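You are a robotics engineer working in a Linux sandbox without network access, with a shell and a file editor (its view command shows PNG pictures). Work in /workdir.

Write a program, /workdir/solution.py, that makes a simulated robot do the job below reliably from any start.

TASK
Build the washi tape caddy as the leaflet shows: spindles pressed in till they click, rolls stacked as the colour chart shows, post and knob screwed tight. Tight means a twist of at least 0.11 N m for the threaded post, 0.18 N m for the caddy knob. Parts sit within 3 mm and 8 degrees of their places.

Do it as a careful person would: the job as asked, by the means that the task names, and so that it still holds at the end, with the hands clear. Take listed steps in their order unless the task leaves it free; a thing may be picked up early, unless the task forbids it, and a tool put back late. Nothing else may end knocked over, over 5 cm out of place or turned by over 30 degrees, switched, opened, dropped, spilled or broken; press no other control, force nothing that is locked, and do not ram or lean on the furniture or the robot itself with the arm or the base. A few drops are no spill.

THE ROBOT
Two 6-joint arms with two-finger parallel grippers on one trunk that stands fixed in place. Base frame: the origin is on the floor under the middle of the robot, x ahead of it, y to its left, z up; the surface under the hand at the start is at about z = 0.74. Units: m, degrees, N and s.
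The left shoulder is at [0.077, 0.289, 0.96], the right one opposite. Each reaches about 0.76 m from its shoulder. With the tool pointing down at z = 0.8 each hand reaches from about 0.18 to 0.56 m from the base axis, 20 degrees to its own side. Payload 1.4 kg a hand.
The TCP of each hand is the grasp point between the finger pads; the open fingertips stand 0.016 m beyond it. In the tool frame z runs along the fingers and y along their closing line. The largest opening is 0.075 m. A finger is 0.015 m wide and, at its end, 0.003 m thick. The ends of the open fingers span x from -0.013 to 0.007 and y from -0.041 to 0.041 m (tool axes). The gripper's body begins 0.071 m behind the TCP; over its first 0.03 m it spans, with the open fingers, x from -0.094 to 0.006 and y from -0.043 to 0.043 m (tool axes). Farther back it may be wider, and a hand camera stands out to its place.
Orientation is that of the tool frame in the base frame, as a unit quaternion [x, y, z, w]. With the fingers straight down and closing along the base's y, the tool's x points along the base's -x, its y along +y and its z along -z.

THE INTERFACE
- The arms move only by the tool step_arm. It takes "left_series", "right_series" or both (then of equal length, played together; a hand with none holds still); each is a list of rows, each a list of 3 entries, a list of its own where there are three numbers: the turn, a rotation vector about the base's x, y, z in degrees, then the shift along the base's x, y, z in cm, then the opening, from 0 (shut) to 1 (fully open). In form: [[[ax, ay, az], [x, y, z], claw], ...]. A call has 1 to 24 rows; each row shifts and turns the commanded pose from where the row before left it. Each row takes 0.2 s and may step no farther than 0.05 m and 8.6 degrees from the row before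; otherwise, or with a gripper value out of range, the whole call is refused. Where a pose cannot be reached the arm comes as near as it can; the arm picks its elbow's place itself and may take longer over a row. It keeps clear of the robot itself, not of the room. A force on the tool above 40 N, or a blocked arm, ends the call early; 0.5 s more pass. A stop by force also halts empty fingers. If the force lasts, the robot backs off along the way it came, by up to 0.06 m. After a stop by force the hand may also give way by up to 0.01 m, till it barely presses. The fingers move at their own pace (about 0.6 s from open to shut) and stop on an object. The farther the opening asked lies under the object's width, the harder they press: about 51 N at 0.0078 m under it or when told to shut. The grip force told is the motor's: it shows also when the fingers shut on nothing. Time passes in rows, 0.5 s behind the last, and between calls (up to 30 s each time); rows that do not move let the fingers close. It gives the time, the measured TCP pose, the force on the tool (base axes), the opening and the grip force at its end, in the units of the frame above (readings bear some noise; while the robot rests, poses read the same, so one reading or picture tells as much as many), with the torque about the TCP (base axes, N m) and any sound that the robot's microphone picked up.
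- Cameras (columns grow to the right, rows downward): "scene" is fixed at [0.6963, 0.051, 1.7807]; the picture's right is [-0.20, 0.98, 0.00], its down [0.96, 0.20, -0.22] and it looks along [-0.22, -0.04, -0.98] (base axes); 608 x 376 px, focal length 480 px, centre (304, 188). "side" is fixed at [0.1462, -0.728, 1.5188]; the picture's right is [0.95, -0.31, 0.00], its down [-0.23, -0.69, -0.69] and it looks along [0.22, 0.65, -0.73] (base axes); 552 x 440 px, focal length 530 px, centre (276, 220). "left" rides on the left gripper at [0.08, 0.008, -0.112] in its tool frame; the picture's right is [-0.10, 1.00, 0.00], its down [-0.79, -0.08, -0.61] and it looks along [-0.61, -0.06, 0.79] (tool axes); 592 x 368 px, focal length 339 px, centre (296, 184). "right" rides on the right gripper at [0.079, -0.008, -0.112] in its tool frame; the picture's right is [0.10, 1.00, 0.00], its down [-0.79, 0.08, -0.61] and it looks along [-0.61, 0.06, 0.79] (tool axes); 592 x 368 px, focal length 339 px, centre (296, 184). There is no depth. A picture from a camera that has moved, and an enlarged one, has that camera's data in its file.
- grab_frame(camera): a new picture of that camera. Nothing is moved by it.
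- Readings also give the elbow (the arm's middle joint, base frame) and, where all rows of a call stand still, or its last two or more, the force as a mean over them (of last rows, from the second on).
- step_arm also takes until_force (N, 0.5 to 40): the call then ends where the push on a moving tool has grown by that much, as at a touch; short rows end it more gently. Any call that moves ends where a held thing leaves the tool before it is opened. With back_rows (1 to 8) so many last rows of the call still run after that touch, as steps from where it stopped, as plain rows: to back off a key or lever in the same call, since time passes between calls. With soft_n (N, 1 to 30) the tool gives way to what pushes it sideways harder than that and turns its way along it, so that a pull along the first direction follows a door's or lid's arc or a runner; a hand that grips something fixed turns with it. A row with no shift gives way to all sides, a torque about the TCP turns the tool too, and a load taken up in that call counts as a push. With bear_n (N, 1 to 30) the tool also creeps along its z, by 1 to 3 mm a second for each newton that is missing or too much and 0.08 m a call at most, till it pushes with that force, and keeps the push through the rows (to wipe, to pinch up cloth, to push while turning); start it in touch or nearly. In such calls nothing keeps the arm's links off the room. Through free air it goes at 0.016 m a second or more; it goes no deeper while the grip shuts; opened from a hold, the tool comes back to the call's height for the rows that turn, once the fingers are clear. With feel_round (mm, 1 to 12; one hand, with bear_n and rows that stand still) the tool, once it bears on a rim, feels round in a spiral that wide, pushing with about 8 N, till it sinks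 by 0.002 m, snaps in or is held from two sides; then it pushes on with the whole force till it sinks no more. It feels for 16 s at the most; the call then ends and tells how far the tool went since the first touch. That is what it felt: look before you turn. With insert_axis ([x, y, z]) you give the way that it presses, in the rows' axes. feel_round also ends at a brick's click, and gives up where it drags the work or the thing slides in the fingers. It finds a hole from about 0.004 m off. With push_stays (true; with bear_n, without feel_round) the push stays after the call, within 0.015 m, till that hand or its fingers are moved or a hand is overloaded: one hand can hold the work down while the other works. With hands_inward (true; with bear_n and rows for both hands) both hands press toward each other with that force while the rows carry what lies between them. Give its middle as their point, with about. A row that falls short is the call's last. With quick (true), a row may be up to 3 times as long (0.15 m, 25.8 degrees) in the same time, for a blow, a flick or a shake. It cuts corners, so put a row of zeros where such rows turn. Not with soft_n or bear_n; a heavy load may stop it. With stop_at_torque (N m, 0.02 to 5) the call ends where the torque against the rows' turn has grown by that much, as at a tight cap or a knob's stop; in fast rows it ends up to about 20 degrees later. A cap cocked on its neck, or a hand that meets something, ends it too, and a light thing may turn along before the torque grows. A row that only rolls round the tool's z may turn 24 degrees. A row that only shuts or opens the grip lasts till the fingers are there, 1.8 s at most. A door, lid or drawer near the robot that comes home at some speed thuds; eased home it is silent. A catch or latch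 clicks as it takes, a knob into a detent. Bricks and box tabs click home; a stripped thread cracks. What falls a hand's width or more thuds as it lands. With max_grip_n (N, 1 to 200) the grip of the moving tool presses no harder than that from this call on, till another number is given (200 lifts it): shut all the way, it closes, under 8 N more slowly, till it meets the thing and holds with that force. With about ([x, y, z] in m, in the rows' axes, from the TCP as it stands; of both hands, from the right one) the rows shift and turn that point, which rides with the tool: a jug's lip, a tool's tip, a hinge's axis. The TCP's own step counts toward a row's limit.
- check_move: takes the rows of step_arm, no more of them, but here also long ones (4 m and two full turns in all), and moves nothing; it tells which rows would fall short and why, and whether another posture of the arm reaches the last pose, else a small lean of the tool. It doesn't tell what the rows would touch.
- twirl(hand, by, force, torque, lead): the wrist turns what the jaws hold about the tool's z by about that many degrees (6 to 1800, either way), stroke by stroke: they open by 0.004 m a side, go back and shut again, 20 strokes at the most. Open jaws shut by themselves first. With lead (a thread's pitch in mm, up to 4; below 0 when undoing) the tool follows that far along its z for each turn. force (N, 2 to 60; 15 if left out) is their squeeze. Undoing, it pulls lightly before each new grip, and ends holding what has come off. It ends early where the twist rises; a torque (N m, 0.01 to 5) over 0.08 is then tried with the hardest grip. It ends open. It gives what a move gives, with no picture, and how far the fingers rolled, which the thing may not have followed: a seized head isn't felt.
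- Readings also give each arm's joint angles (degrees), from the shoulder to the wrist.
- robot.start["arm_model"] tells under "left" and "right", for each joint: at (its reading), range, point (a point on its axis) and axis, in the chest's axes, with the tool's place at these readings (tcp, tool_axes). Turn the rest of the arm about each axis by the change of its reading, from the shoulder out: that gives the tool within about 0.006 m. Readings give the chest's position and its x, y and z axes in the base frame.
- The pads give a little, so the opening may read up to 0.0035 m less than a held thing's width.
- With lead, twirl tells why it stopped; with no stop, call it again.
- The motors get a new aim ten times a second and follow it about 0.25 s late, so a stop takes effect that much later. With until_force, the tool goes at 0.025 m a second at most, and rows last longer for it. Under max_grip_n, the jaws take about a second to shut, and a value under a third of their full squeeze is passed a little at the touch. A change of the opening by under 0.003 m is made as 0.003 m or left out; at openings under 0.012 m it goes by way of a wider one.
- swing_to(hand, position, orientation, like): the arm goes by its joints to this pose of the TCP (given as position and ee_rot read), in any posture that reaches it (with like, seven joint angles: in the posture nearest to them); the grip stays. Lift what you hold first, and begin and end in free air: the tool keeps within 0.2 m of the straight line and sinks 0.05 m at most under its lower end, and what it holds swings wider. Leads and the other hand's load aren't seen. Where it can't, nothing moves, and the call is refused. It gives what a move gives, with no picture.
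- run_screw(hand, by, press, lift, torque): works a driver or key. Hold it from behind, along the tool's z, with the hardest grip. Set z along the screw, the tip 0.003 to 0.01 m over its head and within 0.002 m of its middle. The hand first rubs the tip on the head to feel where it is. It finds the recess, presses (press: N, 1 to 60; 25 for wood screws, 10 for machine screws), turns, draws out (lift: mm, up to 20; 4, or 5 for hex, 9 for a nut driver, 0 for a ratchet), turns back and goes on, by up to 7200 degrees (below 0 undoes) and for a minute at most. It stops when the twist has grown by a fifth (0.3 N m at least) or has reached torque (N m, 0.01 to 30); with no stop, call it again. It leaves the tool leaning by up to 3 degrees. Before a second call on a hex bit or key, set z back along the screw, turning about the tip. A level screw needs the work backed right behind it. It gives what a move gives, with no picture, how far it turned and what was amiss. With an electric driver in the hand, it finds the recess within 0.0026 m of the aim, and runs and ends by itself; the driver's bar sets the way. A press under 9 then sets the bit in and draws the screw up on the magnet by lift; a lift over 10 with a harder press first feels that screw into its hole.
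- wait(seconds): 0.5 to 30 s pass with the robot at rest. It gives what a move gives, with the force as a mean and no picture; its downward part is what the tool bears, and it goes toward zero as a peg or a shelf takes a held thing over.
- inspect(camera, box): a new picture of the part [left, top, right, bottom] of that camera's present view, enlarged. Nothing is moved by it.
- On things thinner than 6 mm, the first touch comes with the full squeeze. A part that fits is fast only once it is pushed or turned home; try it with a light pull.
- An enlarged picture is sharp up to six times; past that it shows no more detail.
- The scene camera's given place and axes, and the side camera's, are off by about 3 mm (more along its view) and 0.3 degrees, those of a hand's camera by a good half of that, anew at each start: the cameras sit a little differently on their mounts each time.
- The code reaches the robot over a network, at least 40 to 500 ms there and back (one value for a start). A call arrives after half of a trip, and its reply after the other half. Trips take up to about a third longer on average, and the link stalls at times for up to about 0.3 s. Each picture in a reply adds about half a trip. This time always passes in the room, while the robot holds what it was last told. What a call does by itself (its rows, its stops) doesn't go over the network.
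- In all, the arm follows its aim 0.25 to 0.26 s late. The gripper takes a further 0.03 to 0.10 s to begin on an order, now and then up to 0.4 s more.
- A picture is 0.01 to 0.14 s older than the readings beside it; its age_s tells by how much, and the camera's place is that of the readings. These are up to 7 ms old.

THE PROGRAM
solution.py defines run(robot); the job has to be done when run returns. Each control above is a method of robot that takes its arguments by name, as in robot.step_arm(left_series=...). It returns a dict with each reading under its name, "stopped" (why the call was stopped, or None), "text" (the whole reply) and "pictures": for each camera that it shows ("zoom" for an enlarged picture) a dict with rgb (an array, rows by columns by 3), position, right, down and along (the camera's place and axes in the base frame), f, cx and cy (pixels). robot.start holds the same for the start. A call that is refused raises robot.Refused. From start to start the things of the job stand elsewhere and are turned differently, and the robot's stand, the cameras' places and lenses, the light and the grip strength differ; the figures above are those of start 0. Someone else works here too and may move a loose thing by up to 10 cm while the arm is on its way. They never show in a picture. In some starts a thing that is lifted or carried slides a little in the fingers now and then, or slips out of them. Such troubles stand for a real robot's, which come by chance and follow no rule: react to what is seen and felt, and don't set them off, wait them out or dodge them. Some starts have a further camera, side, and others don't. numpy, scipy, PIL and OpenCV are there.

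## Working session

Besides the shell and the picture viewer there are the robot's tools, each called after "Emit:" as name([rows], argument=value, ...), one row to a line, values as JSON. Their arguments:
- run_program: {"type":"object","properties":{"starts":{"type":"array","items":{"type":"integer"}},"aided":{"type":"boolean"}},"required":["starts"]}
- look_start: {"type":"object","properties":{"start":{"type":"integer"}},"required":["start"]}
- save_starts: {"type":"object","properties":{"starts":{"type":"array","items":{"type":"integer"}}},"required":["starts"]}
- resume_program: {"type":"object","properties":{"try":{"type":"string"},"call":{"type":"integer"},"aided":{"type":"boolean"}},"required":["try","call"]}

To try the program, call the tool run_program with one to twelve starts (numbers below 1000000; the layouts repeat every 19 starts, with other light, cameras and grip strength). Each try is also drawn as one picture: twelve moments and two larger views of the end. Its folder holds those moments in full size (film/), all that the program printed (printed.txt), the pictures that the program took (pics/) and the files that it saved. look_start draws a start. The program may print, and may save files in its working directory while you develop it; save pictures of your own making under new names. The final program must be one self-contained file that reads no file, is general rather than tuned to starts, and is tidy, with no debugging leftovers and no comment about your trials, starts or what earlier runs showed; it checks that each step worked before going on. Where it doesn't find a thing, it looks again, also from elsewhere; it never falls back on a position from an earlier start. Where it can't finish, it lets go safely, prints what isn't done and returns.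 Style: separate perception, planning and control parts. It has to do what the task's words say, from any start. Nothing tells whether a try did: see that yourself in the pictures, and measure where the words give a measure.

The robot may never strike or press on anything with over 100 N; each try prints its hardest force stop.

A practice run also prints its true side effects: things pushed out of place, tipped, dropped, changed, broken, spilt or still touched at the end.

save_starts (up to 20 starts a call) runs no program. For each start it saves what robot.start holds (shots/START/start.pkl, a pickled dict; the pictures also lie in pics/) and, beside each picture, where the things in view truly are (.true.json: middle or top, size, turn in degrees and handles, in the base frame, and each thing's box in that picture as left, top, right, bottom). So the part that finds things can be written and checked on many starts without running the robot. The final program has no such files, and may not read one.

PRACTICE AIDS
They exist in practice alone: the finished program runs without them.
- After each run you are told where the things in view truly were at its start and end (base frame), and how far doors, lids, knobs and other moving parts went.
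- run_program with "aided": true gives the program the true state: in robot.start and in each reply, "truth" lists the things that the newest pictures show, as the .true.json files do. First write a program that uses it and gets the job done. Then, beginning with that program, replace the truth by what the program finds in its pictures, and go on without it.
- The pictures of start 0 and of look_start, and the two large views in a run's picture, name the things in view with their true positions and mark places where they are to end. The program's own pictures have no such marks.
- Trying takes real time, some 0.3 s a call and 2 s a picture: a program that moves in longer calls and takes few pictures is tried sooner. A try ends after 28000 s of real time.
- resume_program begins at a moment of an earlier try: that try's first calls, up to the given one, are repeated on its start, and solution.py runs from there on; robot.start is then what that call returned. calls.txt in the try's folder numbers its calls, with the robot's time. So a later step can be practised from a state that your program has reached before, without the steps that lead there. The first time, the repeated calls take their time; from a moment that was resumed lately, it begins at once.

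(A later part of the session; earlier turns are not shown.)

```bash
cd /workdir && cat src/50_plan*
```

```text
# ======================================================================================
# PLANNING
# ======================================================================================

class Step:
    """One step of the leaflet: a part and its seat on the base.

    On its way down the part has to find a peg or a hole at each of the entries. They, and the
    height clear at which it is free of everything, are in MM above the seat. It finds them from
    as far aside as its play, and then sinks past them by more than its bite. It counts as home
    where it is seen within the tolerance of its seat.
    """

    HOVER = 20 * MM
    PLAY = {POST: 1.2 * MM, SPINDLE: 1.2 * MM, ROLL: 4.5 * MM, PLATE: 1.6 * MM, KNOB: 1.2 * MM}
    TOLERANCE = {POST: 1.5 * MM, SPINDLE: 2.5 * MM, ROLL: 2.5 * MM, PLATE: 2.0 * MM, KNOB: 2.0 * MM}

    def __init__(self, name, shape, seat, entries, clear=None, colour=None):
        self.name, self.shape, self.seat, self.colour = name, shape, frame(seat), colour
        self.entries, self.clear = np.array(entries) * MM, (clear or entries[0]) * MM
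        self.lift, self.play, self.tolerance = self.clear + self.HOVER, self.PLAY[shape], self.TOLERANCE[shape]
        self.bite = -0.5 * MM if shape is KNOB else 1.5 * MM
        self.part, self.fastened, self.failures = None, False, []


def leaflet_steps(chart):
    sockets = {stack: heading(angle) * SOCKET_RADIUS for stack, angle in SOCKETS.items()}
    steps = [Step("post", POST, np.zeros(3), [9.5])]
    steps += [Step(f"{stack} spindle", SPINDLE, socket, [10]) for stack, socket in sockets.items()]
    steps += [Step(f"{colour} roll", ROLL, socket + Z * level * ROLL_HEIGHT, [66 - 15 * level], 74 - 15 * level, colour)
              for stack, socket in sockets.items() for level, colour in enumerate(chart[stack])]
    return steps + [Step("plate", PLATE, Z * POST_HEIGHT, [16, 8]),
                    Step("knob", KNOB, Z * (POST_HEIGHT + PLATE.thickness), [8])]


def room(balls, obstacles):
    """The least gap between the things about and each set of balls (x, y, z, radius).

    The surfaces that parts rest on count as a little farther: fingertips have to go near them.
    """
    flat = balls.reshape(-1, 4)
    gaps = np.minimum(flat[:, 2] - flat[:, 3] - TABLE_HEIGHT + 2 * MM, 0.03)
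    for part in obstacles:
        near = np.flatnonzero(((flat[:, :3] - part.middle) ** 2).sum(1) < (part.shape.extent + 0.03 + flat[:, 3]) ** 2)
        if len(near):
            allowance = 2 * MM * (part.shape in (MAT, CHART, BASE)) - 6 * MM * (part.shape in (BENCH, LEAFLET))
            gaps[near] = np.minimum(gaps[near], part.gap(flat[near, :3]) - flat[near, 3] + allowance)
    return gaps.reshape(balls.shape[:-1]).min(-1)


def placed(poses, balls):
    """Balls in the tool's frame, at each of the tool's poses."""
    points = balls[:, :3] @ np.swapaxes(poses[..., :3, :3], -1, -2) + poses[..., None, :3, 3]
    return np.concatenate([points, np.broadcast_to(balls[:, 3:], points.shape[:-1] + (1,))], -1)


def bench_room(poses, balls):
    """The least gap between the robot's bench and some balls, at each of the tool's poses."""
    balls = placed(poses, balls)
    return (ROBOT_BENCH.gap(balls[..., :3]) - balls[..., 3]).min(-1)


def raised(poses, height):
    return shifted(poses, Z * height)


def spins(angles):
    """Turns about z, as poses."""
    return np.array([frame(rotation=turn(Z * angle)) for angle in angles])


class Grasps:
    """The ways to hold a shape, as poses of the tool in the shape's frame.

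    Each may be turned about the shape's axis by any of the turns, which changes nothing
    for the shape.
    """

    def __init__(self, shape, width, squeeze, points, pad, leans, floor=-100, turns=36, slides=(0,), push=0):
        """points: (x, z, cost) on the shape, which meet the fingers at the tool's z = pad; all in MM.

        The fingertips stay above the height floor of the shape. It may be let go short of its
        seat by any of the slides, and at its seat the hand must be able to press with push (N).
        """
        self.width, self.squeeze, self.push, self.screws = width * MM, squeeze, push, shape in (POST, KNOB)
        self.turns, self.slides = spins(np.arange(turns) * 2 * np.pi / turns), np.array(slides) * MM
        tips = np.array([(-7, 0, 16), (5.5, 0, 16)]) * MM
        holds, costs = [], []
        for (x, z, cost), lean in itertools.product(points, leans):
            hold = frame(np.array([x, 0, z]) * MM, tool_turn(0, lean * DEG)) @ frame(np.array([1, 0, -pad]) * MM)
            hold = raised(hold, max(floor * MM - apply(hold, tips)[:, 2].min(), 0))
            if (shape.gap(apply(hold, Gripper.BULK[:, :3])) - Gripper.BULK[:, 3]).min() > 0:
                holds.append(frame(rotation=turn(Z * np.pi * (x < 0))) @ hold)
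                costs.append(cost + abs(lean) / 100 + 0.6 * (push > 0 and abs(lean) > 50))
        self.holds, self.costs = np.array(holds), np.array(costs)


ALL_ROUND = [*range(-135, -44, 10), *range(0, 76, 5), *range(85, 136, 10)]
GRASPS = {
    ROLL: Grasps(ROLL, 40, 15, [(0, 9, 0), (0, 12.5, 0.6)], 9, range(-30, 56, 5), floor=2, slides=(0, 14, 28)),
    SPINDLE: Grasps(SPINDLE, 23, 45, [(0, 44, 0), (0, 54, 0.3), (0, 33, 0.1), (0, 22, 0.6)], 9, ALL_ROUND, push=22),
    POST: Grasps(POST, 20, 45, [(0, 48, 0), (0, 34, 0.4)], 10, ALL_ROUND, push=10),
    KNOB: Grasps(KNOB, 32, 30, [(0, 22, 0)], 7, ALL_ROUND, push=10),
    PLATE: Grasps(PLATE, 32, 30, [(32, 4, 0), (-32, 4, 0), (43, 4, 0.4), (-43, 4, 0.4)], 10, range(-30, 56, 5),
                  floor=-2.5, turns=3),
}


class Stances:
    """The poses from which one arm can hold a part where it is, and what each costs."""

    LEAST_SLACK, LEAST_ROOM, EASY = 2.5 * DEG, 3 * MM, 2.5

    def __init__(self, calibration, part, obstacles, lift, margin, holds=None, turns=None, push=0, screens=()):
        """The hand comes down by lift, its fingers open by margin on each side of the part.

        It has to clear the robot's bench both truly and by its readings, which the robot itself goes by.
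        Before it comes down, its camera should see the part past the screens.
        """
        grasps = GRASPS[part.shape]
        holds, turns = grasps.holds if holds is None else holds, grasps.turns if turns is None else turns
        self.poses = part.pose @ turns[None] @ holds[:, None]
        self.costs, self.surcharges = np.full(self.poses.shape[:2], np.inf), np.zeros(len(holds))
        usable = np.flatnonzero((abs(self.poses[..., 2, 1]) < 0.45) & (self.poses[..., 2, 2] < -0.2))
        poses = self.poses.reshape(-1, 4, 4)[usable]
        lifted = shifted(poses, Z * (lift - turns[usable % len(turns), 2:3, 3]))
        postures = [calibration.joints(poses), calibration.joints(lifted)]
        if push:
            postures.append(postures[0] + calibration.linkage.wind_up(postures[0], push))
        slack = np.min([calibration.slack(joints) for joints in postures], axis=0)
        reached = slack > self.LEAST_SLACK
        usable, poses, slack = usable[reached], poses[reached], slack[reached]
        if len(usable):
            obstacles = [other for other in obstacles if length(other.middle - part.middle) < 0.27 + other.shape.extent]
            balls = Gripper.balls(grasps.width + 2 * margin)
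            gaps = room(placed(poses, balls), obstacles)
            if ROBOT_BENCH.gap(part.middle) < 0.25:
                for tool in (lifted[reached], *(calibration.linkage.tool(joints[reached]) for joints in postures[:2])):
                    gaps = np.minimum(gaps, bench_room(tool, balls) - 6 * MM)
            cramped = np.minimum(1.5 * np.exp(-(gaps - self.LEAST_ROOM) / (2.5 * MM)), 100)
            self.costs.flat[usable] = cramped + 3 * np.exp(-slack / (6 * DEG)) + (poses[:, 2, 1] / 0.3) ** 2
            for spot, screen in itertools.product(thinned(part.face, 5), screens):
                self.costs.flat[usable] += 0.6 * screen.hides(lifted[reached, :3] @ Linkage.CAMERA, spot)
            self.costs += turns[:, 2, 3] / (10 * MM)

    @property
    def best(self):
        """For each hold, the cost of its best turn."""
        return self.costs.min(1) + self.surcharges

    def pose(self, hold):
        return self.poses[hold, self.costs[hold].argmin()]


class Transfer:
    """How one hand takes a part on: the tool's pose at the part, and what it all costs.

    stop is a pose on the mat where the part has to be laid down first, or None.
    """

    def __init__(self, hand, pick, cost, stop=None):
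        self.hand, self.pick, self.cost, self.stop = hand, pick, cost, stop


class Planner:
    """Chooses hands, grasps and ways among the things of a scene."""

    PICK_LIFT, PICK_MARGIN, PLACE_MARGIN = 45 * MM, 6 * MM, 3 * MM
    FAIR_COST, RELAY_COST, WORST_COST = 5.0, 1.5, 40.0
    SIDE_LIMIT = 0.63

    def __init__(self, scene, calibrations):
        self.scene, self.calibrations = scene, calibrations
        self.fixtures, self.lookouts, self.idlers, self.watchers = [ROBOT_BENCH], {}, {}, {}

    @property
    def base(self):
        return self.scene.the(BASE).pose

    def take_stock(self):
        """Notes what stays on the table for good."""
        self.fixtures = [ROBOT_BENCH, leaflet_behind(self.scene.the(MAT))]
        self.fixtures += [Part(POST_PIN, post.pose) for post in self.scene.all(POST)]
        self.fixtures += [Part(PLATE_RISER, plate.pose) for plate in self.scene.all(PLATE)]
        self.choose_lookouts()

    def choose_lookouts(self):
        """Notes where each arm waits and watches while the other works."""
        for hand, other in zip(HANDS, HANDS[::-1]):
            linkage = self.calibrations[hand].linkage
            self.lookouts[hand] = joints = self.lookout(hand, self.base[:3, 3] + Z * 0.1)
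            balls = np.r_[linkage.balls(joints), placed(linkage.tool(joints), Gripper.balls(0.05)[::3])]
            self.idlers[other] = Part(Cluster(balls + [0, 0, 0, 0.04]), np.eye(4))
            self.watchers[other] = (linkage.tool(joints) @ linkage.CAMERA)[:3]

    def obstacles(self, *but):
        return [part for part in self.scene.parts if part not in but] + self.fixtures

    # ---- Grasps

    def picks(self, hand, part, pose, holds=None):
        """The stances for taking a part up from a pose, or for laying it down there."""
        obstacles, part = self.obstacles(part), part.at(pose)
        screens = [other for other in obstacles if other.shape in (BENCH, POST, SPINDLE)
                   and other.middle[2] > part.middle[2] + 15 * MM and other.gap(part.middle[None])[0] < 0.12]
        return Stances(self.calibrations[hand], part, obstacles + [self.idlers[hand]],
                       self.PICK_LIFT, self.PICK_MARGIN, holds, screens=screens)

    def places(self, hand, part, step, holds=None):
        """The stances for putting a part on its seat."""
        grasps = GRASPS[part.shape]
        releases = np.concatenate([raised(grasps.turns, slide) for slide in grasps.slides
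                                   if slide == 0 or slide < step.entries[-1] - 7 * MM])
        stances = Stances(self.calibrations[hand], part.at(self.base @ step.seat), self.obstacles(part), step.lift,
                          self.PLACE_MARGIN, holds, releases, grasps.push)
        if grasps.screws:
            stances.surcharges = np.maximum(30 / ((stances.costs < Stances.EASY).sum(1) + 0.5) - 2, 0)
        return stances

    def release(self, hand, part, step, grip):
        """The part's pose for letting it go from a grip, in the other hand's sight if may be, and its cost."""
        grasps, stances = GRASPS[part.shape], self.places(hand, part, step, inverse(grip)[None])
        cost = stances.best[0]
        skin = apply(grip, part.shape.skin(12 * MM))
        for k, pose in enumerate(stances.poses[0]):
            if not grasps.screws and stances.costs[0, k] < self.WORST_COST:
                stances.costs[0, k] += 1.5 * Gripper(pose, grasps.width).hides(apply(pose, skin), self.watchers[hand]).mean()
        note("place", stances.best[0], "lean", angle_between(stances.pose(0)[:3, 2], -Z) / DEG)
        return stances.pose(0) @ grip, cost

    def hold_costs(self, hand, step):
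        """What each hold costs in itself; more if it is like one that has failed again at this step."""
        grasps = GRASPS[step.shape]
        leans = np.arccos(-grasps.holds[:, 2, 2])
        return grasps.costs + sum(2.5 * (abs(leans - np.arccos(-hold[2, 2])) < 12 * DEG) + 0.5
                                  for failed, hold in step.failures[1:] if failed == hand)

    def choose(self, parts, step):
        """The part that is easiest to bring to the step's seat, and its next move."""
        for relay in (False, True):
            part, transfer = min(((part, self.transfer(part, step, relay)) for part in parts), key=lambda pair: pair[1].cost)
            if transfer.cost < self.FAIR_COST:
                break
        return part, transfer

    def transfer(self, part, step, relay):
        """The next move of a part: to its seat, or with relay to a place from which it can get there."""
        costs = {hand: self.hold_costs(hand, step) for hand in HANDS}
        picks = {hand: self.picks(hand, part, part.pose) for hand in HANDS}
        places = {hand: self.places(hand, part, step) for hand in HANDS}

        def cheapest(first, second):
            totals = {hand: first[hand].best + second[hand].best + costs[hand] for hand in HANDS}
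            hand = min(HANDS, key=lambda hand: totals[hand].min())
            return Transfer(hand, first[hand].pose(totals[hand].argmin()), totals[hand].min())

        direct = best = cheapest(picks, places)
        least = sum(min((ends[hand].best + costs[hand]).min() for hand in HANDS) for ends in (picks, places))
        for stop in self.stops(part) if relay else ():
            between = {hand: self.picks(hand, part, stop) for hand in HANDS}
            there, onward = cheapest(picks, between), cheapest(between, places)
            cost = max(there.cost, onward.cost) + self.RELAY_COST
            if cost < best.cost and onward.cost < max(self.FAIR_COST, direct.cost / 2):
                best = Transfer(there.hand, there.pick, cost, stop)
            if best.cost < max(self.FAIR_COST, least):
                break
        return best

    def regrip(self, part, step):
        """How to take hold of a part that stands on its seat but isn't home."""
        places = {hand: self.places(hand, part, step) for hand in HANDS}
        totals = {hand: places[hand].best + self.hold_costs(hand, step) for hand in HANDS}
        hand = min(HANDS, key=lambda hand: totals[hand].min())
        pick = places[hand].pose(totals[hand].argmin())
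        hold = GRASPS[part.shape].holds[totals[hand].argmin()]
        return Transfer(hand, shifted(pick, part.pose[:3, 3] - (pick @ inverse(hold))[:3, 3]), totals[hand].min())

    def stroke(self, hand, part, hold, sweep):
        """The angles from its present pose through which a hand can turn an upright part clockwise, by up to sweep."""
        angles = np.arange(200, -161, -4) * DEG
        costs = Stances(self.calibrations[hand], part, self.obstacles(part), 12 * MM, self.PICK_MARGIN,
                        hold[None], spins(angles), GRASPS[part.shape].push).costs[0]
        near = (costs + abs(angles) / (20 * DEG)).argmin()
        blocked = np.r_[-1, np.flatnonzero(costs > min(max(Stances.EASY, costs[near] + 0.5), self.WORST_COST)), len(angles)]
        angles = angles[blocked[blocked <= near].max() + 1:blocked[blocked >= near].min()]
        spare = max(len(angles) - int(sweep / (4 * DEG)), 0) // 2
        return angles[spare:len(angles) - spare]

    def landing(self, hand, part, grip, stops):
        """The tool's pose for laying a held part down at one of the stops, and that stop; None if there is none.

        Where the grip doesn't let the part lie flat, it is let go just above the stop, or leaning on one end.
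        """
        for rise, tilt in ((0, 0), (8, 0), (0, 30), (0, 60), (0, 85), (20, 0), (35, 0), (50, 0)):
            options = []
            for stop in stops:
                foot = apply(stop, Z * part.shape.cylinders[:, 3].min())
                pose = twist(np.r_[np.cross(stop[:3, 2], Z) * tilt * DEG, Z * rise * MM], foot) @ stop
                options.append((self.picks(hand, part, pose, inverse(grip)[None]), stop))
                if options[-1][0].best[0] < Stances.EASY:
                    break
            options = [option for option in options if option[0].best[0] < self.WORST_COST]
            if options:
                stances, stop = min(options, key=lambda option: option[0].best[0])
                note("set down", part.name, stop[:3, 3], stances.best[0], rise, tilt)
                return stances.pose(0), stop
        return None

    def stops(self, part):
        """Poses in which a part may be set down on the mat, the roomiest first."""
        mat, shape = self.scene.the(MAT), part.shape
        others = [other for other in self.obstacles(part) if other.shape not in (MAT, CHART)]
        spots = np.array([(x, y, mat.pose[2, 3] + 8 * MM)
                          for x in np.arange(0.27, 0.6, 0.015) for y in np.arange(-0.3, 0.301, 0.015)])
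        gaps = np.min([other.gap(spots) for other in others], axis=0)
        rim = np.min(MAT.size[:2] / 2 - abs(apply(inverse(mat.pose), spots)[:, :2]), axis=1)
        merits = np.minimum(gaps - shape.extent, 0.03) - 0.1 * np.linalg.norm(spots[:, :2] - [0.4, 0], axis=1)
        merits[(gaps < 0.6 * shape.extent + 8 * MM) | (rim < 0.5 * shape.extent + 6 * MM)] = -np.inf
        lying = shape is SPINDLE or (shape is POST and part.axis[2] < 0.5)
        for _ in range(10):
            spot = spots[merits.argmax()]
            if np.isfinite(merits.max()):
                ways = (90, 12) if lying else (0, 4, 120) if shape is PLATE else (0,)
                for pose in resting_poses(shape, *ways):
                    pose = shifted(pose, np.r_[spot[:2], mat.pose[2, 3] - TopView.LEVEL])
                    skin = apply(pose, shape.skin(6 * MM))
                    if min(other.gap(skin).min() for other in others) > 8 * MM:
                        yield pose
            merits[np.linalg.norm(spots - spot, axis=1) < 0.05] = -np.inf

    # ---- Ways

    def hover(self, part, pick, lift):
        """Where a hand stops over a pick to look at the part: farther out if the robot's bench would hide it."""
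        poses = [shifted(pick, Z * lift + X * out * MM) for out in (0, 15, 30, 45)]
        return next((pose for pose in poses if exposure(part, pose[:3] @ Linkage.CAMERA, [ROBOT_BENCH]) > 0.7), poses[-1])

    def way_out(self, hand, pose, height):
        """Where open fingers go to leave an upright part: upwards, and to or fro as far as the arm needs."""
        calibration, back = self.calibrations[hand], np.cross(Z, pose[:3, 1])
        back *= np.sign(back @ (calibration.linkage.origin - pose[:3, 3]))
        poses = np.array([shifted(pose, height * (up * Z + share * back))
                          for up in (1, 0.6, 0.3) for share in (0, 0.25, -0.25, 0.5, -0.5, 0.8)])
        joints = calibration.joints(poses)
        gaps = np.minimum(*(bench_room(tool, Gripper.balls(0.055)) for tool in (poses, calibration.linkage.tool(joints))))
        return poses[(np.minimum(calibration.slack(joints), Stances.LEAST_SLACK) + 10 * np.minimum(gaps, 6 * MM)).argmax()]

    def route(self, hand, start, goal, balls, obstacles):
        """Joint readings from start to goal: straight where there is room, else in an arch."""
        calibration, share = self.calibrations[hand], np.linspace(0, 1, 81)[:, None]
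        linkage, routes = calibration.linkage, []
        low = np.minimum(linkage.LOWEST + 3 * DEG, np.minimum(start, goal))
        high = np.maximum(linkage.HIGHEST - 3 * DEG, np.maximum(start, goal))
        arches = [(rise, way) for rise in (6, 12, 19, 28, 40)
                  for way in ((0, -1, 0, 0.5, 0, 0), (0, -1.6, 1, 0.5, 0, 0), (0, 0, -1.6, 0.8, 0, 0))]
        for rise, way in [(0, np.zeros(6)), *arches]:
            eased = share * share * (3 - 2 * share)
            joints = start + eased * (goal - start) + np.sin(np.pi * share).clip(0) ** 0.8 * rise * DEG * np.array(way)
            joints = np.clip(joints, low, high)
            angles = joints[::2] + calibration.offsets
            poses = calibration.stand @ linkage.tool(angles)
            gaps = np.min([room(placed(poses, balls), obstacles), room(linkage.balls(angles), obstacles),
                           bench_room(linkage.tool(joints[::2]), balls) + 12 * MM,
                           self.SIDE_LIMIT - abs(poses[:, 1, 3]), linkage.camera_gap(joints[::2]) + 22 * MM], axis=0)
            gone = np.r_[0, np.cumsum(np.linalg.norm(np.diff(poses[:, :3, 3], axis=0), axis=1))]
            needed = np.minimum(np.minimum(gaps[0] + 0.25 * gone, gaps[-1] + 0.25 * (gone[-1] - gone)), 27 * MM) - 2 * MM
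            routes.append(((gaps - needed).min(), joints))
            if routes[-1][0] >= 0:
                break
        return max(routes, key=lambda route: route[0])[1]

    # ---- Places to look from

    def parking(self, hand):
        """Joint readings at which the arm is out of the scene camera's way."""
        linkage = self.calibrations[hand].linkage
        yaw = 95 * DEG * np.sign(linkage.origin[1])
        return linkage.joints(frame(np.r_[(linkage.origin + 0.17 * heading(yaw))[:2], 1.0], tool_turn(yaw, 0)))

    def lookout(self, hand, target):
        """Joint readings at which the hand's camera watches a place from the arm's own side."""
        calibration = self.calibrations[hand]
        side, poses = np.sign(calibration.linkage.origin[1]), []
        for x, z in itertools.product(np.arange(0.2, 0.52, 0.03), (1.0, 1.04)):
            eye = np.array([x, side * np.clip(side * target[1] + 0.48, 0.44, 0.55), z])
            sight = target - eye
            lean = angle_between(sight, -Z) - 30 * DEG
            rotation = tool_turn(bearing(sight), lean)
            poses.append(frame(eye - rotation @ calibration.camera[:3, 3], rotation))
        poses = np.array(poses)
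        joints = calibration.joints(poses)
        merits = np.minimum(calibration.slack(joints), 12 * DEG) + 0.2 * poses[:, 0, 3]
        return joints[merits.argmax()]

    def overviews(self, hand, heights):
        """Joint readings at which the hand's camera looks down on the table, the tool's poses, and where it looks."""
        calibration = self.calibrations[hand]
        side = np.sign(calibration.linkage.origin[1])
        grid = itertools.product(np.arange(0.25, self.base[0, 3] + 0.04, 0.05), np.arange(-0.14, 0.43, 0.08), heights,
                                 np.arange(-150, 151, 30) * DEG, np.arange(-30, 51, 20) * DEG)
        poses = np.array([frame((x, side * y, z), tool_turn(yaw, lean)) for x, y, z, yaw, lean in grid])
        joints = calibration.linkage.joints(poses)
        eyes, sights = poses[:, :3] @ np.r_[calibration.camera[:3, 3], 1], poses[:, :3, :3] @ [-0.4, 0, 0.92]
        hits = eyes + sights * (self.base[2, 3] - eyes[:, 2:]) / np.minimum(sights[:, 2:], -0.01)
        usable = (calibration.linkage.slack(joints) > 10 * DEG) & (sights[:, 2] < -0.3) & (eyes[:, 0] < self.base[0, 3] + 0.1)
        return joints[usable], poses[usable], hits[usable]

    def calibration_stances(self, hand, count):
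        """Joint readings, as unlike as may be, at which the hand's camera sees the parts from above."""
        joints, _, hits = self.overviews(hand, (0.92, 0.96))
        joints = joints[(abs(hits[:, 0] - self.base[0, 3] + 0.05) < 0.15) & (abs(hits[:, 1] - self.base[1, 3]) < 0.3)]
        scaled = joints / [1, 0.7, 0.7, 0.7, 0.8, 1.4]
        chosen = [np.linalg.norm(scaled - scaled.mean(0), axis=1).argmin()]
        while len(chosen) < count:
            chosen.append(np.linalg.norm(scaled[:, None] - scaled[chosen], axis=2).min(1).argmax())
        return joints[chosen]

    def search_stances(self, hints):
        """Hands and joint readings, one after the other, that show the most of what is not yet seen of the table.

        The places of the hints count most, and the mat, where the scene camera misses little, least.
        """
        spots = Search.grid(0.03)
        needs = np.where(self.scene.ground(spots) > TABLE_HEIGHT, 0.4, 1.0) * np.where(spots[:, 0] < 0.3, 2, 1)
        for hint in hints:
            needs += 12 * (np.linalg.norm(spots - hint, axis=1) < 0.07)
        stances, sights = [], []
        for hand in HANDS:
            joints, poses, _ = (thinned(values, 500) for values in self.overviews(hand, (0.96, 1.02)))
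            for stance, pose in zip(joints, self.calibrations[hand].true(poses)):
                stances.append((hand, stance))
                sights.append(self.sight(pose @ self.calibrations[hand].camera, spots))
        while True:
            best = (np.array(sights) @ needs).argmax()
            needs = needs * (1 - 0.9 * sights[best])
            yield stances[best]

    def sight(self, camera, spots):
        """How well a hand's camera at a pose shows some spots, from 0 to 1. The fingers fill the picture's lower middle."""
        local = apply(inverse(camera), spots)
        across, down = (local[:, :2] / np.maximum(local[:, 2:], 1e-3)).T
        free = (abs(across) < 0.72) & (down > -0.45) & (down < np.clip(1.2 * abs(across) - 0.5, -0.17, 0.1))
        free &= ~ROBOT_BENCH.hides(spots, camera[:3, 3])
        return free * np.interp(np.linalg.norm(local, axis=1), (0.42, 0.52), (1, 0))
```

```bash
cd /workdir && cat src/60_arm* src/80_job* src/90_run*
```

```text
# ======================================================================================
# CONTROL
# ======================================================================================

class Mishap(Exception):
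    """Something went otherwise than planned; the step may be tried anew."""


class Blocked(Mishap):
    """An arm was stopped on its way."""


class Link:
    """The robot, and the last thing that it told."""

    def __init__(self, robot):
        self.robot, self.reply, self.lenses = robot, robot.start, robot.start["pictures"]
        self.clicked = False

    def step_arm(self, **arguments):
        """Plays rows, and tells why they ended early, if they did."""
        try:
            self.reply = self.robot.step_arm(**arguments)
        except self.robot.Refused as refusal:
            return str(refusal)
        self.clicked |= any(sound in str(self.reply.get("heard")) for sound in ("click", "snap"))
        return self.reply["stopped"] or ("out of reach" if "out of reach" in self.reply["text"] else None)

    def picture(self, camera, pose=None, points=None):
        """A new picture; enlarged round the points, if any are given, for a camera at that pose."""
        if points is not None:
            whole = View(self.lenses[camera], pose)
            pixels = whole.project(points).clip(0, whole.size)
            low, high = pixels.min(0), pixels.max(0)
            size = whole.size * max(((high - low) / whole.size).max(), 1 / 6)
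            if size[0] < 0.85 * whole.size[0]:
                return self.enlarged(camera, np.clip((low + high - size) / 2, 0, whole.size - size), size)
        return self.robot.grab_frame(camera=camera)["pictures"][camera]

    def enlarged(self, camera, corner, size):
        box = np.r_[corner, corner + size - 1e-6].tolist()
        return self.robot.inspect(camera=camera, box=box)["pictures"]["zoom"]

    def scene_views(self, region):
        """The scene camera's view of a region of the table, in tiles of about a millimetre a pixel."""
        whole = View(self.lenses["scene"])
        corners = np.array([(x, y, TopView.LEVEL) for x, y in itertools.product(*np.transpose(region))])
        pixels = whole.project(corners).clip(0, whole.size)
        zoom = np.clip(np.ceil(whole.local(corners.mean(0))[2] / whole.focal / (0.9 * MM)), 1, 6)
        size, low, high = whole.size / zoom, pixels.min(0), pixels.max(0)
        counts = np.clip(np.ceil((high - low) / size - 0.1), 1, zoom).astype(int)
        first = np.clip(np.round((low + high - counts * size) / 2 * zoom) / zoom, 0, whole.size - counts * size)
        return [View(self.enlarged("scene", first + size * index, size)) for index in np.ndindex(*counts)]


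class Arm:
    """Moves one arm by true poses.

    drift is the error that its calibration leaves where it now is. The joints are soft: to stand
    at the readings that are wanted they aim beyond them by lag, and farther still to press.
    While it holds a part, grip is that part's pose in the tool's frame.
    """

    PACE, TURN_PACE, MOST_ROWS, LEAST_ELBOW, TOUCH = 0.045, 8.2 * DEG, 24, 27 * DEG, 6.5

    def __init__(self, link, hand):
        self.link, self.hand = link, hand
        shoulder = link.reply["arm_model"][hand]["point"][0]
        self.linkage = Linkage(np.array(link.reply["chest position"]) + [*shoulder[:2], 0])
        self.calibration = Calibration(self.linkage, inverse(self.read) @ View.told_pose(link.lenses[hand]))
        self.drift, self.anchored = np.eye(4), False
        self.wanted, self.aim, self.lag = self.joints, self.joints, np.zeros(6)
        self.rows, self.asked = [], self.opening
        self.held, self.grip = None, None

    def told(self, name):
        return self.link.reply[f"{self.hand}_{name}"]

    @property
    def read(self):
        return frame(self.told("position"), Rotation.from_quat(self.told("ee_rot")).as_matrix())

    @property
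    def joints(self):
        return self.linkage.joints(self.read)

    @property
    def pose(self):
        return self.drift @ self.calibration.true(self.read)

    @property
    def opening(self):
        return self.told("grip_width")

    @property
    def touching(self):
        return self.told("wrist_force")[2] > self.TOUCH

    @property
    def gripper(self):
        return Gripper(self.pose, self.opening)

    @property
    def links(self):
        return Part(Cluster(self.linkage.balls(self.joints + self.calibration.offsets)), self.calibration.stand)

    def spans(self, shape):
        """Whether the fingers stand as they do round that shape."""
        return -4.5 * MM < self.opening - GRASPS[shape].width < 2 * MM

    def joints_at(self, poses):
        """The joint readings for some poses; short of them where the elbow would be all but straight."""
        joints = self.calibration.joints(inverse(self.drift) @ poses)
        return joints + np.maximum(self.LEAST_ELBOW - joints[..., 2:3], 0) * [0, -0.49, 1, -0.51, 0, 0]

    def look(self, points=None):
        """A view through the hand's camera, enlarged round the points."""
        picture = self.link.picture(self.hand, self.pose @ self.calibration.camera, points)
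        return View(picture, self.pose @ self.calibration.camera)

    def path(self, *goals):
        """Joint readings that go straight from pose to pose."""
        poses = [self.drift @ self.calibration.true(self.linkage.tool(self.wanted))]
        for goal in goals:
            step, last = difference(goal, poses[-1]), poses[-1]
            poses += [stepped(last, share * step) for share in np.linspace(0.2, 1, 5)]
        return self.joints_at(np.array(poses))

    def queue(self, step=np.zeros(6)):
        """Adds a row to those that will be played next; with no step it is a pause."""
        claw = float(np.clip(self.asked / Gripper.FULL_OPENING, 0, 1))
        self.rows.append([(step[:3] / DEG).tolist(), (step[3:] * 100).tolist(), claw])

    def lead(self, joints, pace=PACE, push=0.0, ease=0.25, turn_pace=TURN_PACE):
        """Queues rows along a path of joint readings, slower at its ends, that press down with push (N)."""
        aims = joints + self.lag + self.linkage.wind_up(joints, push)
        aims[:, 3:] = aims[:, 3:].clip(Linkage.LOWEST[3:] + 0.3 * DEG, Linkage.HIGHEST[3:] - 0.3 * DEG)
        aims = np.r_[[self.aim], aims]
        poses = self.linkage.tool(aims)
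        turns = Rotation.from_matrix(poses[1:, :3, :3] @ np.swapaxes(poses[:-1, :3, :3], 1, 2)).magnitude()
        shifts = np.linalg.norm(np.diff(poses[:, :3, 3], axis=0), axis=1)
        effort = np.r_[0, np.cumsum(np.maximum(shifts / pace, turns / turn_pace) + 1e-9)]
        share = np.linspace(0, 1, 2 + int((1 + ease) * effort[-1]))
        share -= ease * np.sin(2 * np.pi * share) / (2 * np.pi)
        poses = self.linkage.tool(np.transpose([np.interp(share * effort[-1], effort, joint) for joint in aims.T]))
        for last, pose in zip(poses, poses[1:]):
            self.queue(difference(pose, last))
        self.wanted, self.aim = joints[-1], aims[-1]

    def play(self, **options):
        """Plays the queued rows, and tells why they ended early, if they did."""
        rows, self.rows, stopped = self.rows, [], None
        while rows and not stopped:
            stopped = self.link.step_arm(**{f"{self.hand}_series": rows[:self.MOST_ROWS]}, **options)
            rows = rows[self.MOST_ROWS:]
        if stopped:
            self.wanted = self.aim = self.joints
        if self.held:
            self.held.pose = self.pose @ self.grip
        return stopped

    def finish(self, **options):
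        """Plays the queued rows to their end."""
        self.queue()
        stopped = self.play(**options)
        if self.held and (not self.spans(self.held.shape) or "left the tool" in str(stopped)):
            raise Mishap(f"the {self.held.name} has slipped out")
        if stopped:
            raise Blocked(f"the {self.hand} arm was stopped: {stopped}")

    def follow(self, joints, pace=PACE):
        """Goes along a path of joint readings that ends in free air; where it is blocked it goes a little way back."""
        self.lead(joints, pace)
        try:
            self.finish()
        except Blocked:
            reached = np.linalg.norm(joints - self.joints, axis=1).argmin()
            self.lead(joints[max(reached - len(joints) // 5, 0):reached + 1][::-1], pace)
            self.play()
            raise
        if not self.touching:
            self.wanted, self.lag = self.joints, self.aim - self.joints

    def move(self, *goals, pace=PACE):
        """Goes straight from pose to pose, and ends in free air."""
        self.follow(self.path(*goals), pace)

    def bear(self, *goals, pace=0.008, push=0.0):
        """Goes straight from pose to pose, and may end in touch."""
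        self.lead(self.path(*goals), pace, push)
        self.finish()

    def settle(self, goal, tolerance):
        """Makes up what the soft joints leave a move short of its goal, unless the fingertips are down already."""
        for _ in range(3):
            miss = difference(goal, self.pose)
            if miss[5] < -8 * MM:
                raise Mishap(f"the {self.hand} hand has met something")
            if self.touching or max(length(miss[3:]), 0.05 * length(miss[:3])) < tolerance:
                break
            self.move(stepped(self.pose, 0.8 * miss))
        if self.touching:
            self.bear(self.pose)

    def open(self, width):
        self.asked, self.held = width, None
        self.queue()
        self.play()

    def shut(self, squeeze):
        self.asked = 0.0
        self.queue()
        self.finish(max_grip_n=squeeze)


class Job:
    """Goes through the steps of the leaflet, and puts right what goes wrong."""

    ATTEMPTS = 9

    def __init__(self, robot):
        self.bench = Workbench(robot)
        self.hands, self.steps = Handling(self.bench), None
        self.troubles = (Mishap, robot.Refused, ValueError, LookupError)

    def prepare(self):
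        """Finds the parts, reads the chart and calibrates the arms."""
        bench, scene = self.bench, self.bench.scene
        chart = None
        for _ in range(3):
            if chart is None or not scene.all(BASE):
                views = bench.survey(Search.USUAL).views
                chart = read_chart(scene, views, bench.own_parts()) if scene.all(CHART) else None
        if not scene.all(BASE):
            raise Mishap("the base is not found")
        base = scene.the(BASE)
        base.pose = frame(base.pose[:3, 3], turn(Z * wrap(bearing(base.pose[:3, 0]), 120 * DEG)))
        bench.assembly = [base]
        bench.planner.take_stock()
        note("parts", len(scene.parts), chart)
        for arm in bench.arms.values():
            for view, gripper in bench.calibrate(arm):
                if Search.lacks(scene, Search.USUAL):
                    Search.within_sight(scene, view, gripper).run(Search.USUAL)
                if chart is None and scene.all(CHART):
                    chart = read_chart(scene, [view], [gripper])
            note("calibration", len(arm.calibration.sightings), arm.calibration.offsets / DEG, len(scene.parts))
        bench.search_closely(Search.USUAL)
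        bench.planner.take_stock()
        if chart is None:
            raise Mishap("the colour chart can't be read")
        self.steps = leaflet_steps(chart)
        ckpt(self, 0)

    def work(self):
        """Does the steps in their order; after a mishap it puts things right and tries the step again."""
        while self.steps:
            step = self.steps[0]
            for attempt in range(self.ATTEMPTS):
                try:
                    note("STEP", step.name, self.bench.link.reply["time"])
                    if attempt:
                        self.recover(step)
                    self.perform(step)
                    break
                except self.troubles as trouble:
                    note("MISHAP", trouble)
                    print(f"{step.name}: {trouble}")
                    step.failures += [self.hands.last_hold] * (self.hands.last_hold is not None)
            else:
                raise Mishap(f"the {step.name} has failed {self.ATTEMPTS} times")
            self.bench.assembly.append(step.part)
            self.steps.pop(0)
            ckpt(self, len(self.bench.assembly) - 1)

    def withdraw(self):
        """Leaves the hands empty and clear of the table, whatever state the work is in."""
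        for _ in range(3):
            with contextlib.suppress(*self.troubles):
                if self.steps:
                    self.empty_hands(self.steps[0])
                return self.bench.park()

    def perform(self, step):
        """Does a step, or what is left of it, and checks that the part is home."""
        bench, hands = self.bench, self.hands
        if step.part is None:
            arm = hands.fetch(step)
            release = hands.present(arm, step)
            hands.engage(arm, step, release)
        else:
            seat = bench.base.pose @ step.seat
            if step.part.pose[2, 3] - seat[2, 3] < step.tolerance and (step.fastened or not GRASPS[step.shape].push):
                return
            bench.link.clicked = False
            arm = hands.grasp(step.part, bench.planner.regrip(step.part, step), step.lift + 10 * MM)
            if arm is None:
                raise Mishap(f"the {step.name} has moved")
            release = inverse(bench.base.pose) @ step.part.pose
            release[:3, 3] = step.seat[:3, 3]
        make_fast = {POST: hands.screw_home, KNOB: hands.screw_home, SPINDLE: hands.press_home}
        make_fast.get(step.shape, hands.slide_home)(arm, step, release)
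        step.part.pose = hands.over(step, release, 0)
        if not bench.see_seated(step.part, step, bench.both_views(arm, step.part)) < step.tolerance:
            raise Mishap(f"the {step.name} is not seen to be home")

    def empty_hands(self, step):
        """Lets go of what is on its seat, lays down what else is held, and lifts the hands clear."""
        bench = self.bench
        for arm in bench.arms.values():
            arm.rows = []
            if arm.held is None or arm.held is step.part or not arm.spans(arm.held.shape):
                if arm.asked == 0:
                    arm.lead(arm.wanted[None])
                    arm.queue()
                    arm.open(min(max(arm.opening, GRASPS[step.shape].width) + 8 * MM, Gripper.FULL_OPENING))
            rise = bench.base.pose[2, 3] + 0.12 - arm.pose[2, 3]
            if arm.held:
                rise = min(rise + 0.03, 25 * MM)
            if rise > 5 * MM:
                with contextlib.suppress(Blocked):
                    arm.move(bench.planner.way_out(arm.hand, arm.pose, rise), pace=0.012)
            if arm.held:
                self.hands.set_down(arm, bench.planner.stops(arm.held))

    def recover(self, step):
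        """Frees the hands, and finds out anew where the base and the loose parts are."""
        bench, scene = self.bench, self.bench.scene
        self.empty_hands(step)
        if self.hands.handled in scene.parts and self.hands.handled not in bench.assembly:
            scene.parts.remove(self.hands.handled)
            bench.lost.append(self.hands.handled)
        bench.find_assembly()
        if step.part and self.on_seat(step):
            return
        search = bench.survey(Search.USUAL)
        wanted = [kind for kind in Search.USUAL + Search.FALLEN if kind[0] is step.shape]
        if self.lacks(step):
            search.run(wanted)
        if self.lacks(step) and not self.on_seat(step):
            bench.search_closely(wanted)
            if self.lacks(step):
                bench.phantoms.clear()

    def lacks(self, step):
        """Whether fewer parts of the step's kind are known than the steps that are left need."""
        needed = [other for other in self.steps if (other.shape, other.colour) == (step.shape, step.colour)]
        return len(self.bench.loose(step)) < len(needed)

    def on_seat(self, step):
        """Looks from both sides whether the step's part stands on its seat, and notes it if so."""
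        bench = self.bench
        part = Part(step.shape, bench.base.pose @ step.seat, step.colour)
        for arm in bench.arms.values():
            bench.post_lookout(arm)
        views = [bench.watch(arm, [part.at(raised(part.pose, step.entries[0]))]) for arm in bench.arms.values()]
        views = [view for view in views if view]
        if views and np.isfinite(bench.see_seated(part, step, views)):
            bench.scene.parts.append(part)
            step.part = self.hands.handled = part
        else:
            step.part, step.fastened = None, False
        return step.part is not None


def run(robot):
    job = Job(robot)
    try:
        job.prepare()
        job.work()
    except job.troubles as trouble:
        print(f"Stopped: {trouble}.")
    job.withdraw()
    if job.steps is None:
        print("Not done: the whole caddy.")
    elif job.steps:
        print("Not done: " + ", ".join(step.name for step in job.steps) + ".")
    else:
        print("The caddy is built.")
```

```bash
cd /workdir && sed -n 1,260p src/70_work*
```

```text
class Workbench:
    """Both arms and what they know of the table: moves them about and looks at the work."""

    CALIBRATION_VIEWS, SEARCH_VIEWS = 7, 12
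    SEEN, CLEAR = 0.4, 0.62

    def __init__(self, robot):
        self.link, self.scene = Link(robot), Scene()
        self.assembly, self.phantoms, self.lost = [], [], []
        self.arms = {hand: Arm(self.link, hand) for hand in HANDS}
        self.planner = Planner(self.scene, {hand: arm.calibration for hand, arm in self.arms.items()})

    def other(self, arm):
        return self.arms[HANDS[arm.hand == HANDS[0]]]

    @property
    def base(self):
        return self.assembly[0]

    def loose(self, step):
        """The parts on the table that would do for a step."""
        return [part for part in self.scene.all(step.shape) if part not in self.assembly and part.colour == step.colour]

    def blockers(self, *but):
        """All that may stand between a camera and the parts that it looks at."""
        return [part for part in self.scene.parts if part not in but and part.shape not in (MAT, CHART)] + self.own_parts()

    def own_parts(self):
        return [ROBOT_BENCH] + [blocker for arm in self.arms.values() for blocker in (arm.gripper, arm.links)]

    # ---- Getting about

    def travel(self, arm, joints, opening=None):
        """Takes an arm to joint readings, clear of the things on the table."""
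        balls = Gripper.balls(round(max(arm.opening, opening or 0), 3))
        if arm.held:
            skin = apply(arm.grip, arm.held.shape.skin(12 * MM))
            balls = np.r_[balls, np.c_[skin, np.zeros(len(skin))]]
        idle = self.other(arm)
        obstacles = self.planner.obstacles(arm.held) + [idle.links, Part(Cluster(Gripper.BULK), idle.pose)]
        route = self.planner.route(arm.hand, arm.joints, joints, balls, obstacles)
        arm.drift, arm.anchored, arm.lag = np.eye(4), False, arm.lag / 2
        arm.asked = arm.asked if opening is None else opening
        arm.follow(route)

    def rest(self, arm, joints):
        if length(joints - arm.joints) > 5 * DEG:
            self.travel(arm, joints)

    def post_lookout(self, arm):
        self.rest(arm, self.planner.lookouts[arm.hand])

    def travel_to(self, arm, pose, opening=None):
        """Takes a hand to a pose, once the other one is out of its way."""
        self.post_lookout(self.other(arm))
        arm.drift = np.eye(4)
        self.travel(arm, arm.joints_at(pose), opening)

    def park(self):
        for arm in sorted(self.arms.values(), key=lambda arm: abs(arm.pose[1, 3])):
            self.rest(arm, self.planner.parking(arm.hand))

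    # ---- Looking over the table

    def survey(self, wanted):
        """Checks the loose parts against the scene camera's view, and searches it for those that are not known."""
        self.park()
        search = Search(self.scene, self.link.scene_views(Search.WORKSPACE), self.own_parts(), phantoms=self.phantoms)
        doubted = search.recheck([part for part in self.scene.parts
                                  if part not in self.assembly and part.shape not in (MAT, CHART)])
        note("doubted", [part.name for part in doubted])
        search.run(wanted)
        Search.restore(self.scene, doubted)
        self.lost += [part for part in doubted if part not in self.scene.parts]
        return search

    def overview(self, arm, joints):
        """A hand's view of the table from a stance, or None. The known parts in it calibrate the arm."""
        calibration = arm.calibration
        try:
            self.travel(arm, joints)
        except Mishap:
            return None
        picture = self.link.picture(arm.hand)
        read = View.told_pose(picture) @ inverse(calibration.told_camera)
        calibration.see_fingers(picture, arm.opening)
        view = View(picture, arm.pose @ calibration.camera)
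        for wide in (False, True)[calibration.doubt(read) > DEG:]:
            camera, fit = locate_camera(self.scene.parts, view, [arm.gripper, ROBOT_BENCH], wide)
            if fit.support > 0.5:
                break
        if fit.support > self.SEEN:
            calibration.learn(read, camera, fit)
            view.pose = camera
        elif calibration.doubt(read) > DEG:
            return None
        return view, Gripper(view.pose @ inverse(calibration.camera), arm.opening)

    def calibrate(self, arm):
        """Learns how the arm truly stands; gives the overviews that it took for that."""
        arm.calibration.see_fingers(self.link.lenses[arm.hand], self.link.robot.start[f"{arm.hand}_grip_width"])
        stances, overviews = list(self.planner.calibration_stances(arm.hand, self.CALIBRATION_VIEWS)), []
        joints = stances[0]
        while stances:
            stances.sort(key=lambda stance: abs(stance - joints).max())
            joints = stances.pop(0)
            overviews.append(self.overview(arm, joints))
        self.travel(arm, self.planner.parking(arm.hand))
        return [overview for overview in overviews if overview]

    def search_closely(self, wanted):
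        """Goes over the table with the hands' cameras till the wanted parts are found; first where they were last."""
        shapes = [shape for shape, *_ in wanted]
        stances = self.planner.search_stances([part.middle for part in self.lost if part.shape in shapes][-2:])
        for _ in range(self.SEARCH_VIEWS):
            if Search.lacks(self.scene, wanted):
                hand, joints = next(stances)
                idle = self.other(self.arms[hand])
                self.rest(idle, self.planner.parking(idle.hand))
                overview = self.overview(self.arms[hand], joints)
                if overview:
                    Search.within_sight(self.scene, *overview, self.phantoms).run(wanted)

    # ---- Looking at the assembly

    def follow_assembly(self, view, shift, spin):
        """Finds the base, which is loose, within a shift and a spin of where it was."""
        centre = self.base.pose[:3, 3]
        fit = seek_edges(self.assembly, [view], centre, spread([0.02, 0.02, 3], [3, 3, 0.05]), 2 * MM,
                         self.blockers(*self.assembly), shifts_within(shift, 3 * MM, X, Y), turns_within(spin, 4 * DEG, Z, centre))
        note("  follow", fit)
        if fit.support > self.SEEN:
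            moved = fit.motion @ self.base.pose
            motion = frame(np.r_[moved[:2, 3], centre[2]], turn(Z * bearing(moved[:3, 0]))) @ inverse(self.base.pose)
            for part in self.assembly:
                part.pose = motion @ part.pose
        return fit.support > self.SEEN

    def find_assembly(self):
        """Looks for the base in the scene camera, with the arms out of the way."""
        self.park()
        for shift in (0.03, 0.12):
            view = View(self.link.picture("scene", None, bounds(self.assembly, shift)))
            if self.follow_assembly(view, shift, 56 * DEG):
                return self.planner.choose_lookouts()
        raise Mishap("the base is not found")

    def anchor(self, arm, view):
        """Corrects an arm's drift, and its view, by the sight of the assembly."""
        centre, doubt = self.base.pose[:3, 3], spread([0.4, 0.4, 1.5], 3)
        blockers = self.blockers(*self.assembly)
        fit = fit_edges(self.assembly, [view], centre, doubt, 7 * MM, blockers)
        if fit.support < self.CLEAR:
            wide = seek_edges(self.assembly, [view], centre, doubt, 2 * MM, blockers,
                              shifts_within(12 * MM, 3 * MM, X, Y, Z), turns_within(4 * DEG, 4 * DEG, Z, centre))
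            fit = max(fit, wide, key=lambda fit: fit.merit)
        note("  anchor", arm.hand, fit)
        arm.anchored = fit.support > self.SEEN
        if arm.anchored:
            arm.drift, view.pose = inverse(fit.motion) @ arm.drift, inverse(fit.motion) @ view.pose
            if arm.held:
                arm.held.pose = arm.pose @ arm.grip
        return arm.anchored

    def watch(self, watcher, parts=(), spin=12 * DEG):
        """The idle hand's view of some parts at the assembly, or None if it doesn't show the base.

        Once the hand is anchored, its views tell how the base moves.
        """
        view = watcher.look(np.r_[bounds([*parts, *self.assembly], 15 * MM)])
        seen = self.follow_assembly(view, 12 * MM, spin) if watcher.anchored else self.anchor(watcher, view)
        return view if seen else None

    def both_views(self, arm, part):
        """The views of a part at the assembly through the other hand's camera and through the hand's own."""
        side = self.watch(self.other(arm), [part])
        own = arm.look(np.r_[bounds([part], 10 * MM), bounds([self.base], 2 * MM)])
        if not self.anchor(arm, own) and side is None:
            raise Mishap("the base is not where it was")
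        return [own] if side is None else [own, side]

    def see_reversed(self, part, views, merit, blockers):
        """Whether the part fits the views better end for end than with a merit; its pose is put right then."""
        for twin in part.lookalikes:
            fit = fit_edges([twin], views, twin.middle, spread(1, 2), 4 * MM, blockers)
            note("  reversed", fit.merit, "against", merit)
            if fit.support > self.SEEN and fit.merit > 1.04 * merit:
                part.pose = fit.motion @ twin.pose
                return True
        return False

    def see_held(self, arm, whole=False):
        """Finds how the held part stands to the assembly; where it shows whole, also which way up it is.

        It may have slid or turned between the pads; that is believed where it fits the pictures much better.
        """
        part, views = arm.held, self.both_views(arm, arm.held)
        axes, pads, blockers = arm.pose[:3, :3], apply(arm.pose, Z * 9 * MM), self.blockers(part)
        near = fit_edges([part], views, pads, spread((1, 1.5, 1), (2, 1, 2), axes), 3 * MM, blockers)
        wide = seek_edges([part], views, pads, spread((0.5, 1.5, 0.5), (1.5, 0.7, 1.5), axes), MM, blockers,
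                          shifts_within(16 * MM, 1.5 * MM, axes[:, 0], axes[:, 2]), turns_within(21 * DEG, 3 * DEG, axes[:, 1], pads))
        marks = bounds([part], 0.0)
        apart = np.linalg.norm(apply(wide.motion, marks) - apply(near.motion, marks), axis=1).max()
        wide.seen = min(wide.seen, near.seen)
        fit = wide if wide.merit > near.merit * np.interp(apart, (3 * MM, 9 * MM), (1, 1.35)) else near
        note("  held", fit, "near" if fit is near else "wide", near.merit, wide.merit, apart / MM)
        seen = part.at(fit.motion @ part.pose)
        if not (whole and self.see_reversed(seen, views, fit.merit, blockers)) and fit.support < self.SEEN:
            raise Mishap(f"the {part.name} is not seen in the hand")
        part.pose, arm.grip = seen.pose, inverse(arm.pose) @ seen.pose

    def see_seated(self, part, step, views):
        """How far above its seat a part stands; infinite if it is not seen there."""
        seat, middle = self.base.pose @ step.seat, step.entries[0] / 2
        yaw = bearing(seat[:3, 0]) if part.shape is PLATE else bearing(part.pose[:3, 0])
        guess = part.at(frame(seat[:3, 3] + Z * middle, turn(Z * yaw)))
        play = {ROLL: 1.5, PLATE: 0.6}.get(part.shape, 0.25)
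        shifts = shifts_within(middle + 2 * MM, 0.75 * MM, Z)[:, None] @ shifts_within(play * MM, 1.4 * MM, X, Y)
        fit = seek_edges([guess], views, guess.middle, spread(play, (play, play, 1.5)), 0.8 * MM, self.blockers(part),
                         shifts.reshape(-1, 4, 4))
        note("  seated", fit, (apply(fit.motion, guess.pose[:3, 3]) - seat[:3, 3]) / MM)
        if fit.support < self.SEEN:
            return np.inf
        part.pose = fit.motion @ guess.pose
        return part.pose[2, 3] - seat[2, 3]


class Handling:
    """What the hands do with a part: take it up, bring it to its seat and make it fast."""

    ARM_DOUBT = spread(0.4, 2.5)
    PECKS, PECK_DEPTH, PECK_RISE, DRAG = 10, 5.5 * MM, 3.5 * MM, 10 * MM
    TORQUES = {POST: 0.2, KNOB: 0.26}
    STROKES, SWEEP, PROVING_SWEEP, STROKE_PUSH = 80, 104 * DEG, 50 * DEG, 11

    def __init__(self, bench):
        self.bench, self.planner = bench, bench.planner
        self.handled, self.last_hold = None, None

    # ---- Picking up and setting down

    def grasp(self, part, transfer, lift=Planner.PICK_LIFT):
        """Closes a hand on a part; None if the part is not quite where the transfer expects it."""
        bench, grasps = self.bench, GRASPS[part.shape]
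        arm, hold = bench.arms[transfer.hand], inverse(part.pose) @ transfer.pick
        self.handled, self.last_hold = part, (arm.hand, hold)
        if transfer.cost > Planner.WORST_COST:
            raise Mishap(f"no hand can get at the {part.name}")
        bench.travel_to(arm, self.planner.hover(part, transfer.pick, lift), grasps.width + 2 * Planner.PICK_MARGIN)
        view, blockers = arm.look(bounds([part], 0.035)), bench.blockers(part)
        doubt = self.ARM_DOUBT + rest_doubt(part, 1.5)
        fit = fit_edges([part], [view], part.middle, doubt, 7 * MM, blockers)
        if fit.support < bench.CLEAR or part.lying:
            spin = 24 * DEG * (part.lying or part.shape is PLATE)
            wide = seek_edges([part], [view], part.middle, doubt, 1.5 * MM, blockers,
                              shifts_within(24 * MM, 2 * MM, X, Y), turns_within(spin, 4 * DEG, Z, part.middle))
            fit = max(fit, wide, key=lambda fit: fit.merit)
        note("pick", part.name, arm.hand, transfer.cost, fit)
        seen = part.at(fit.motion @ part.pose)
        if part.lying and bench.see_reversed(seen, [view], fit.merit, blockers):
```

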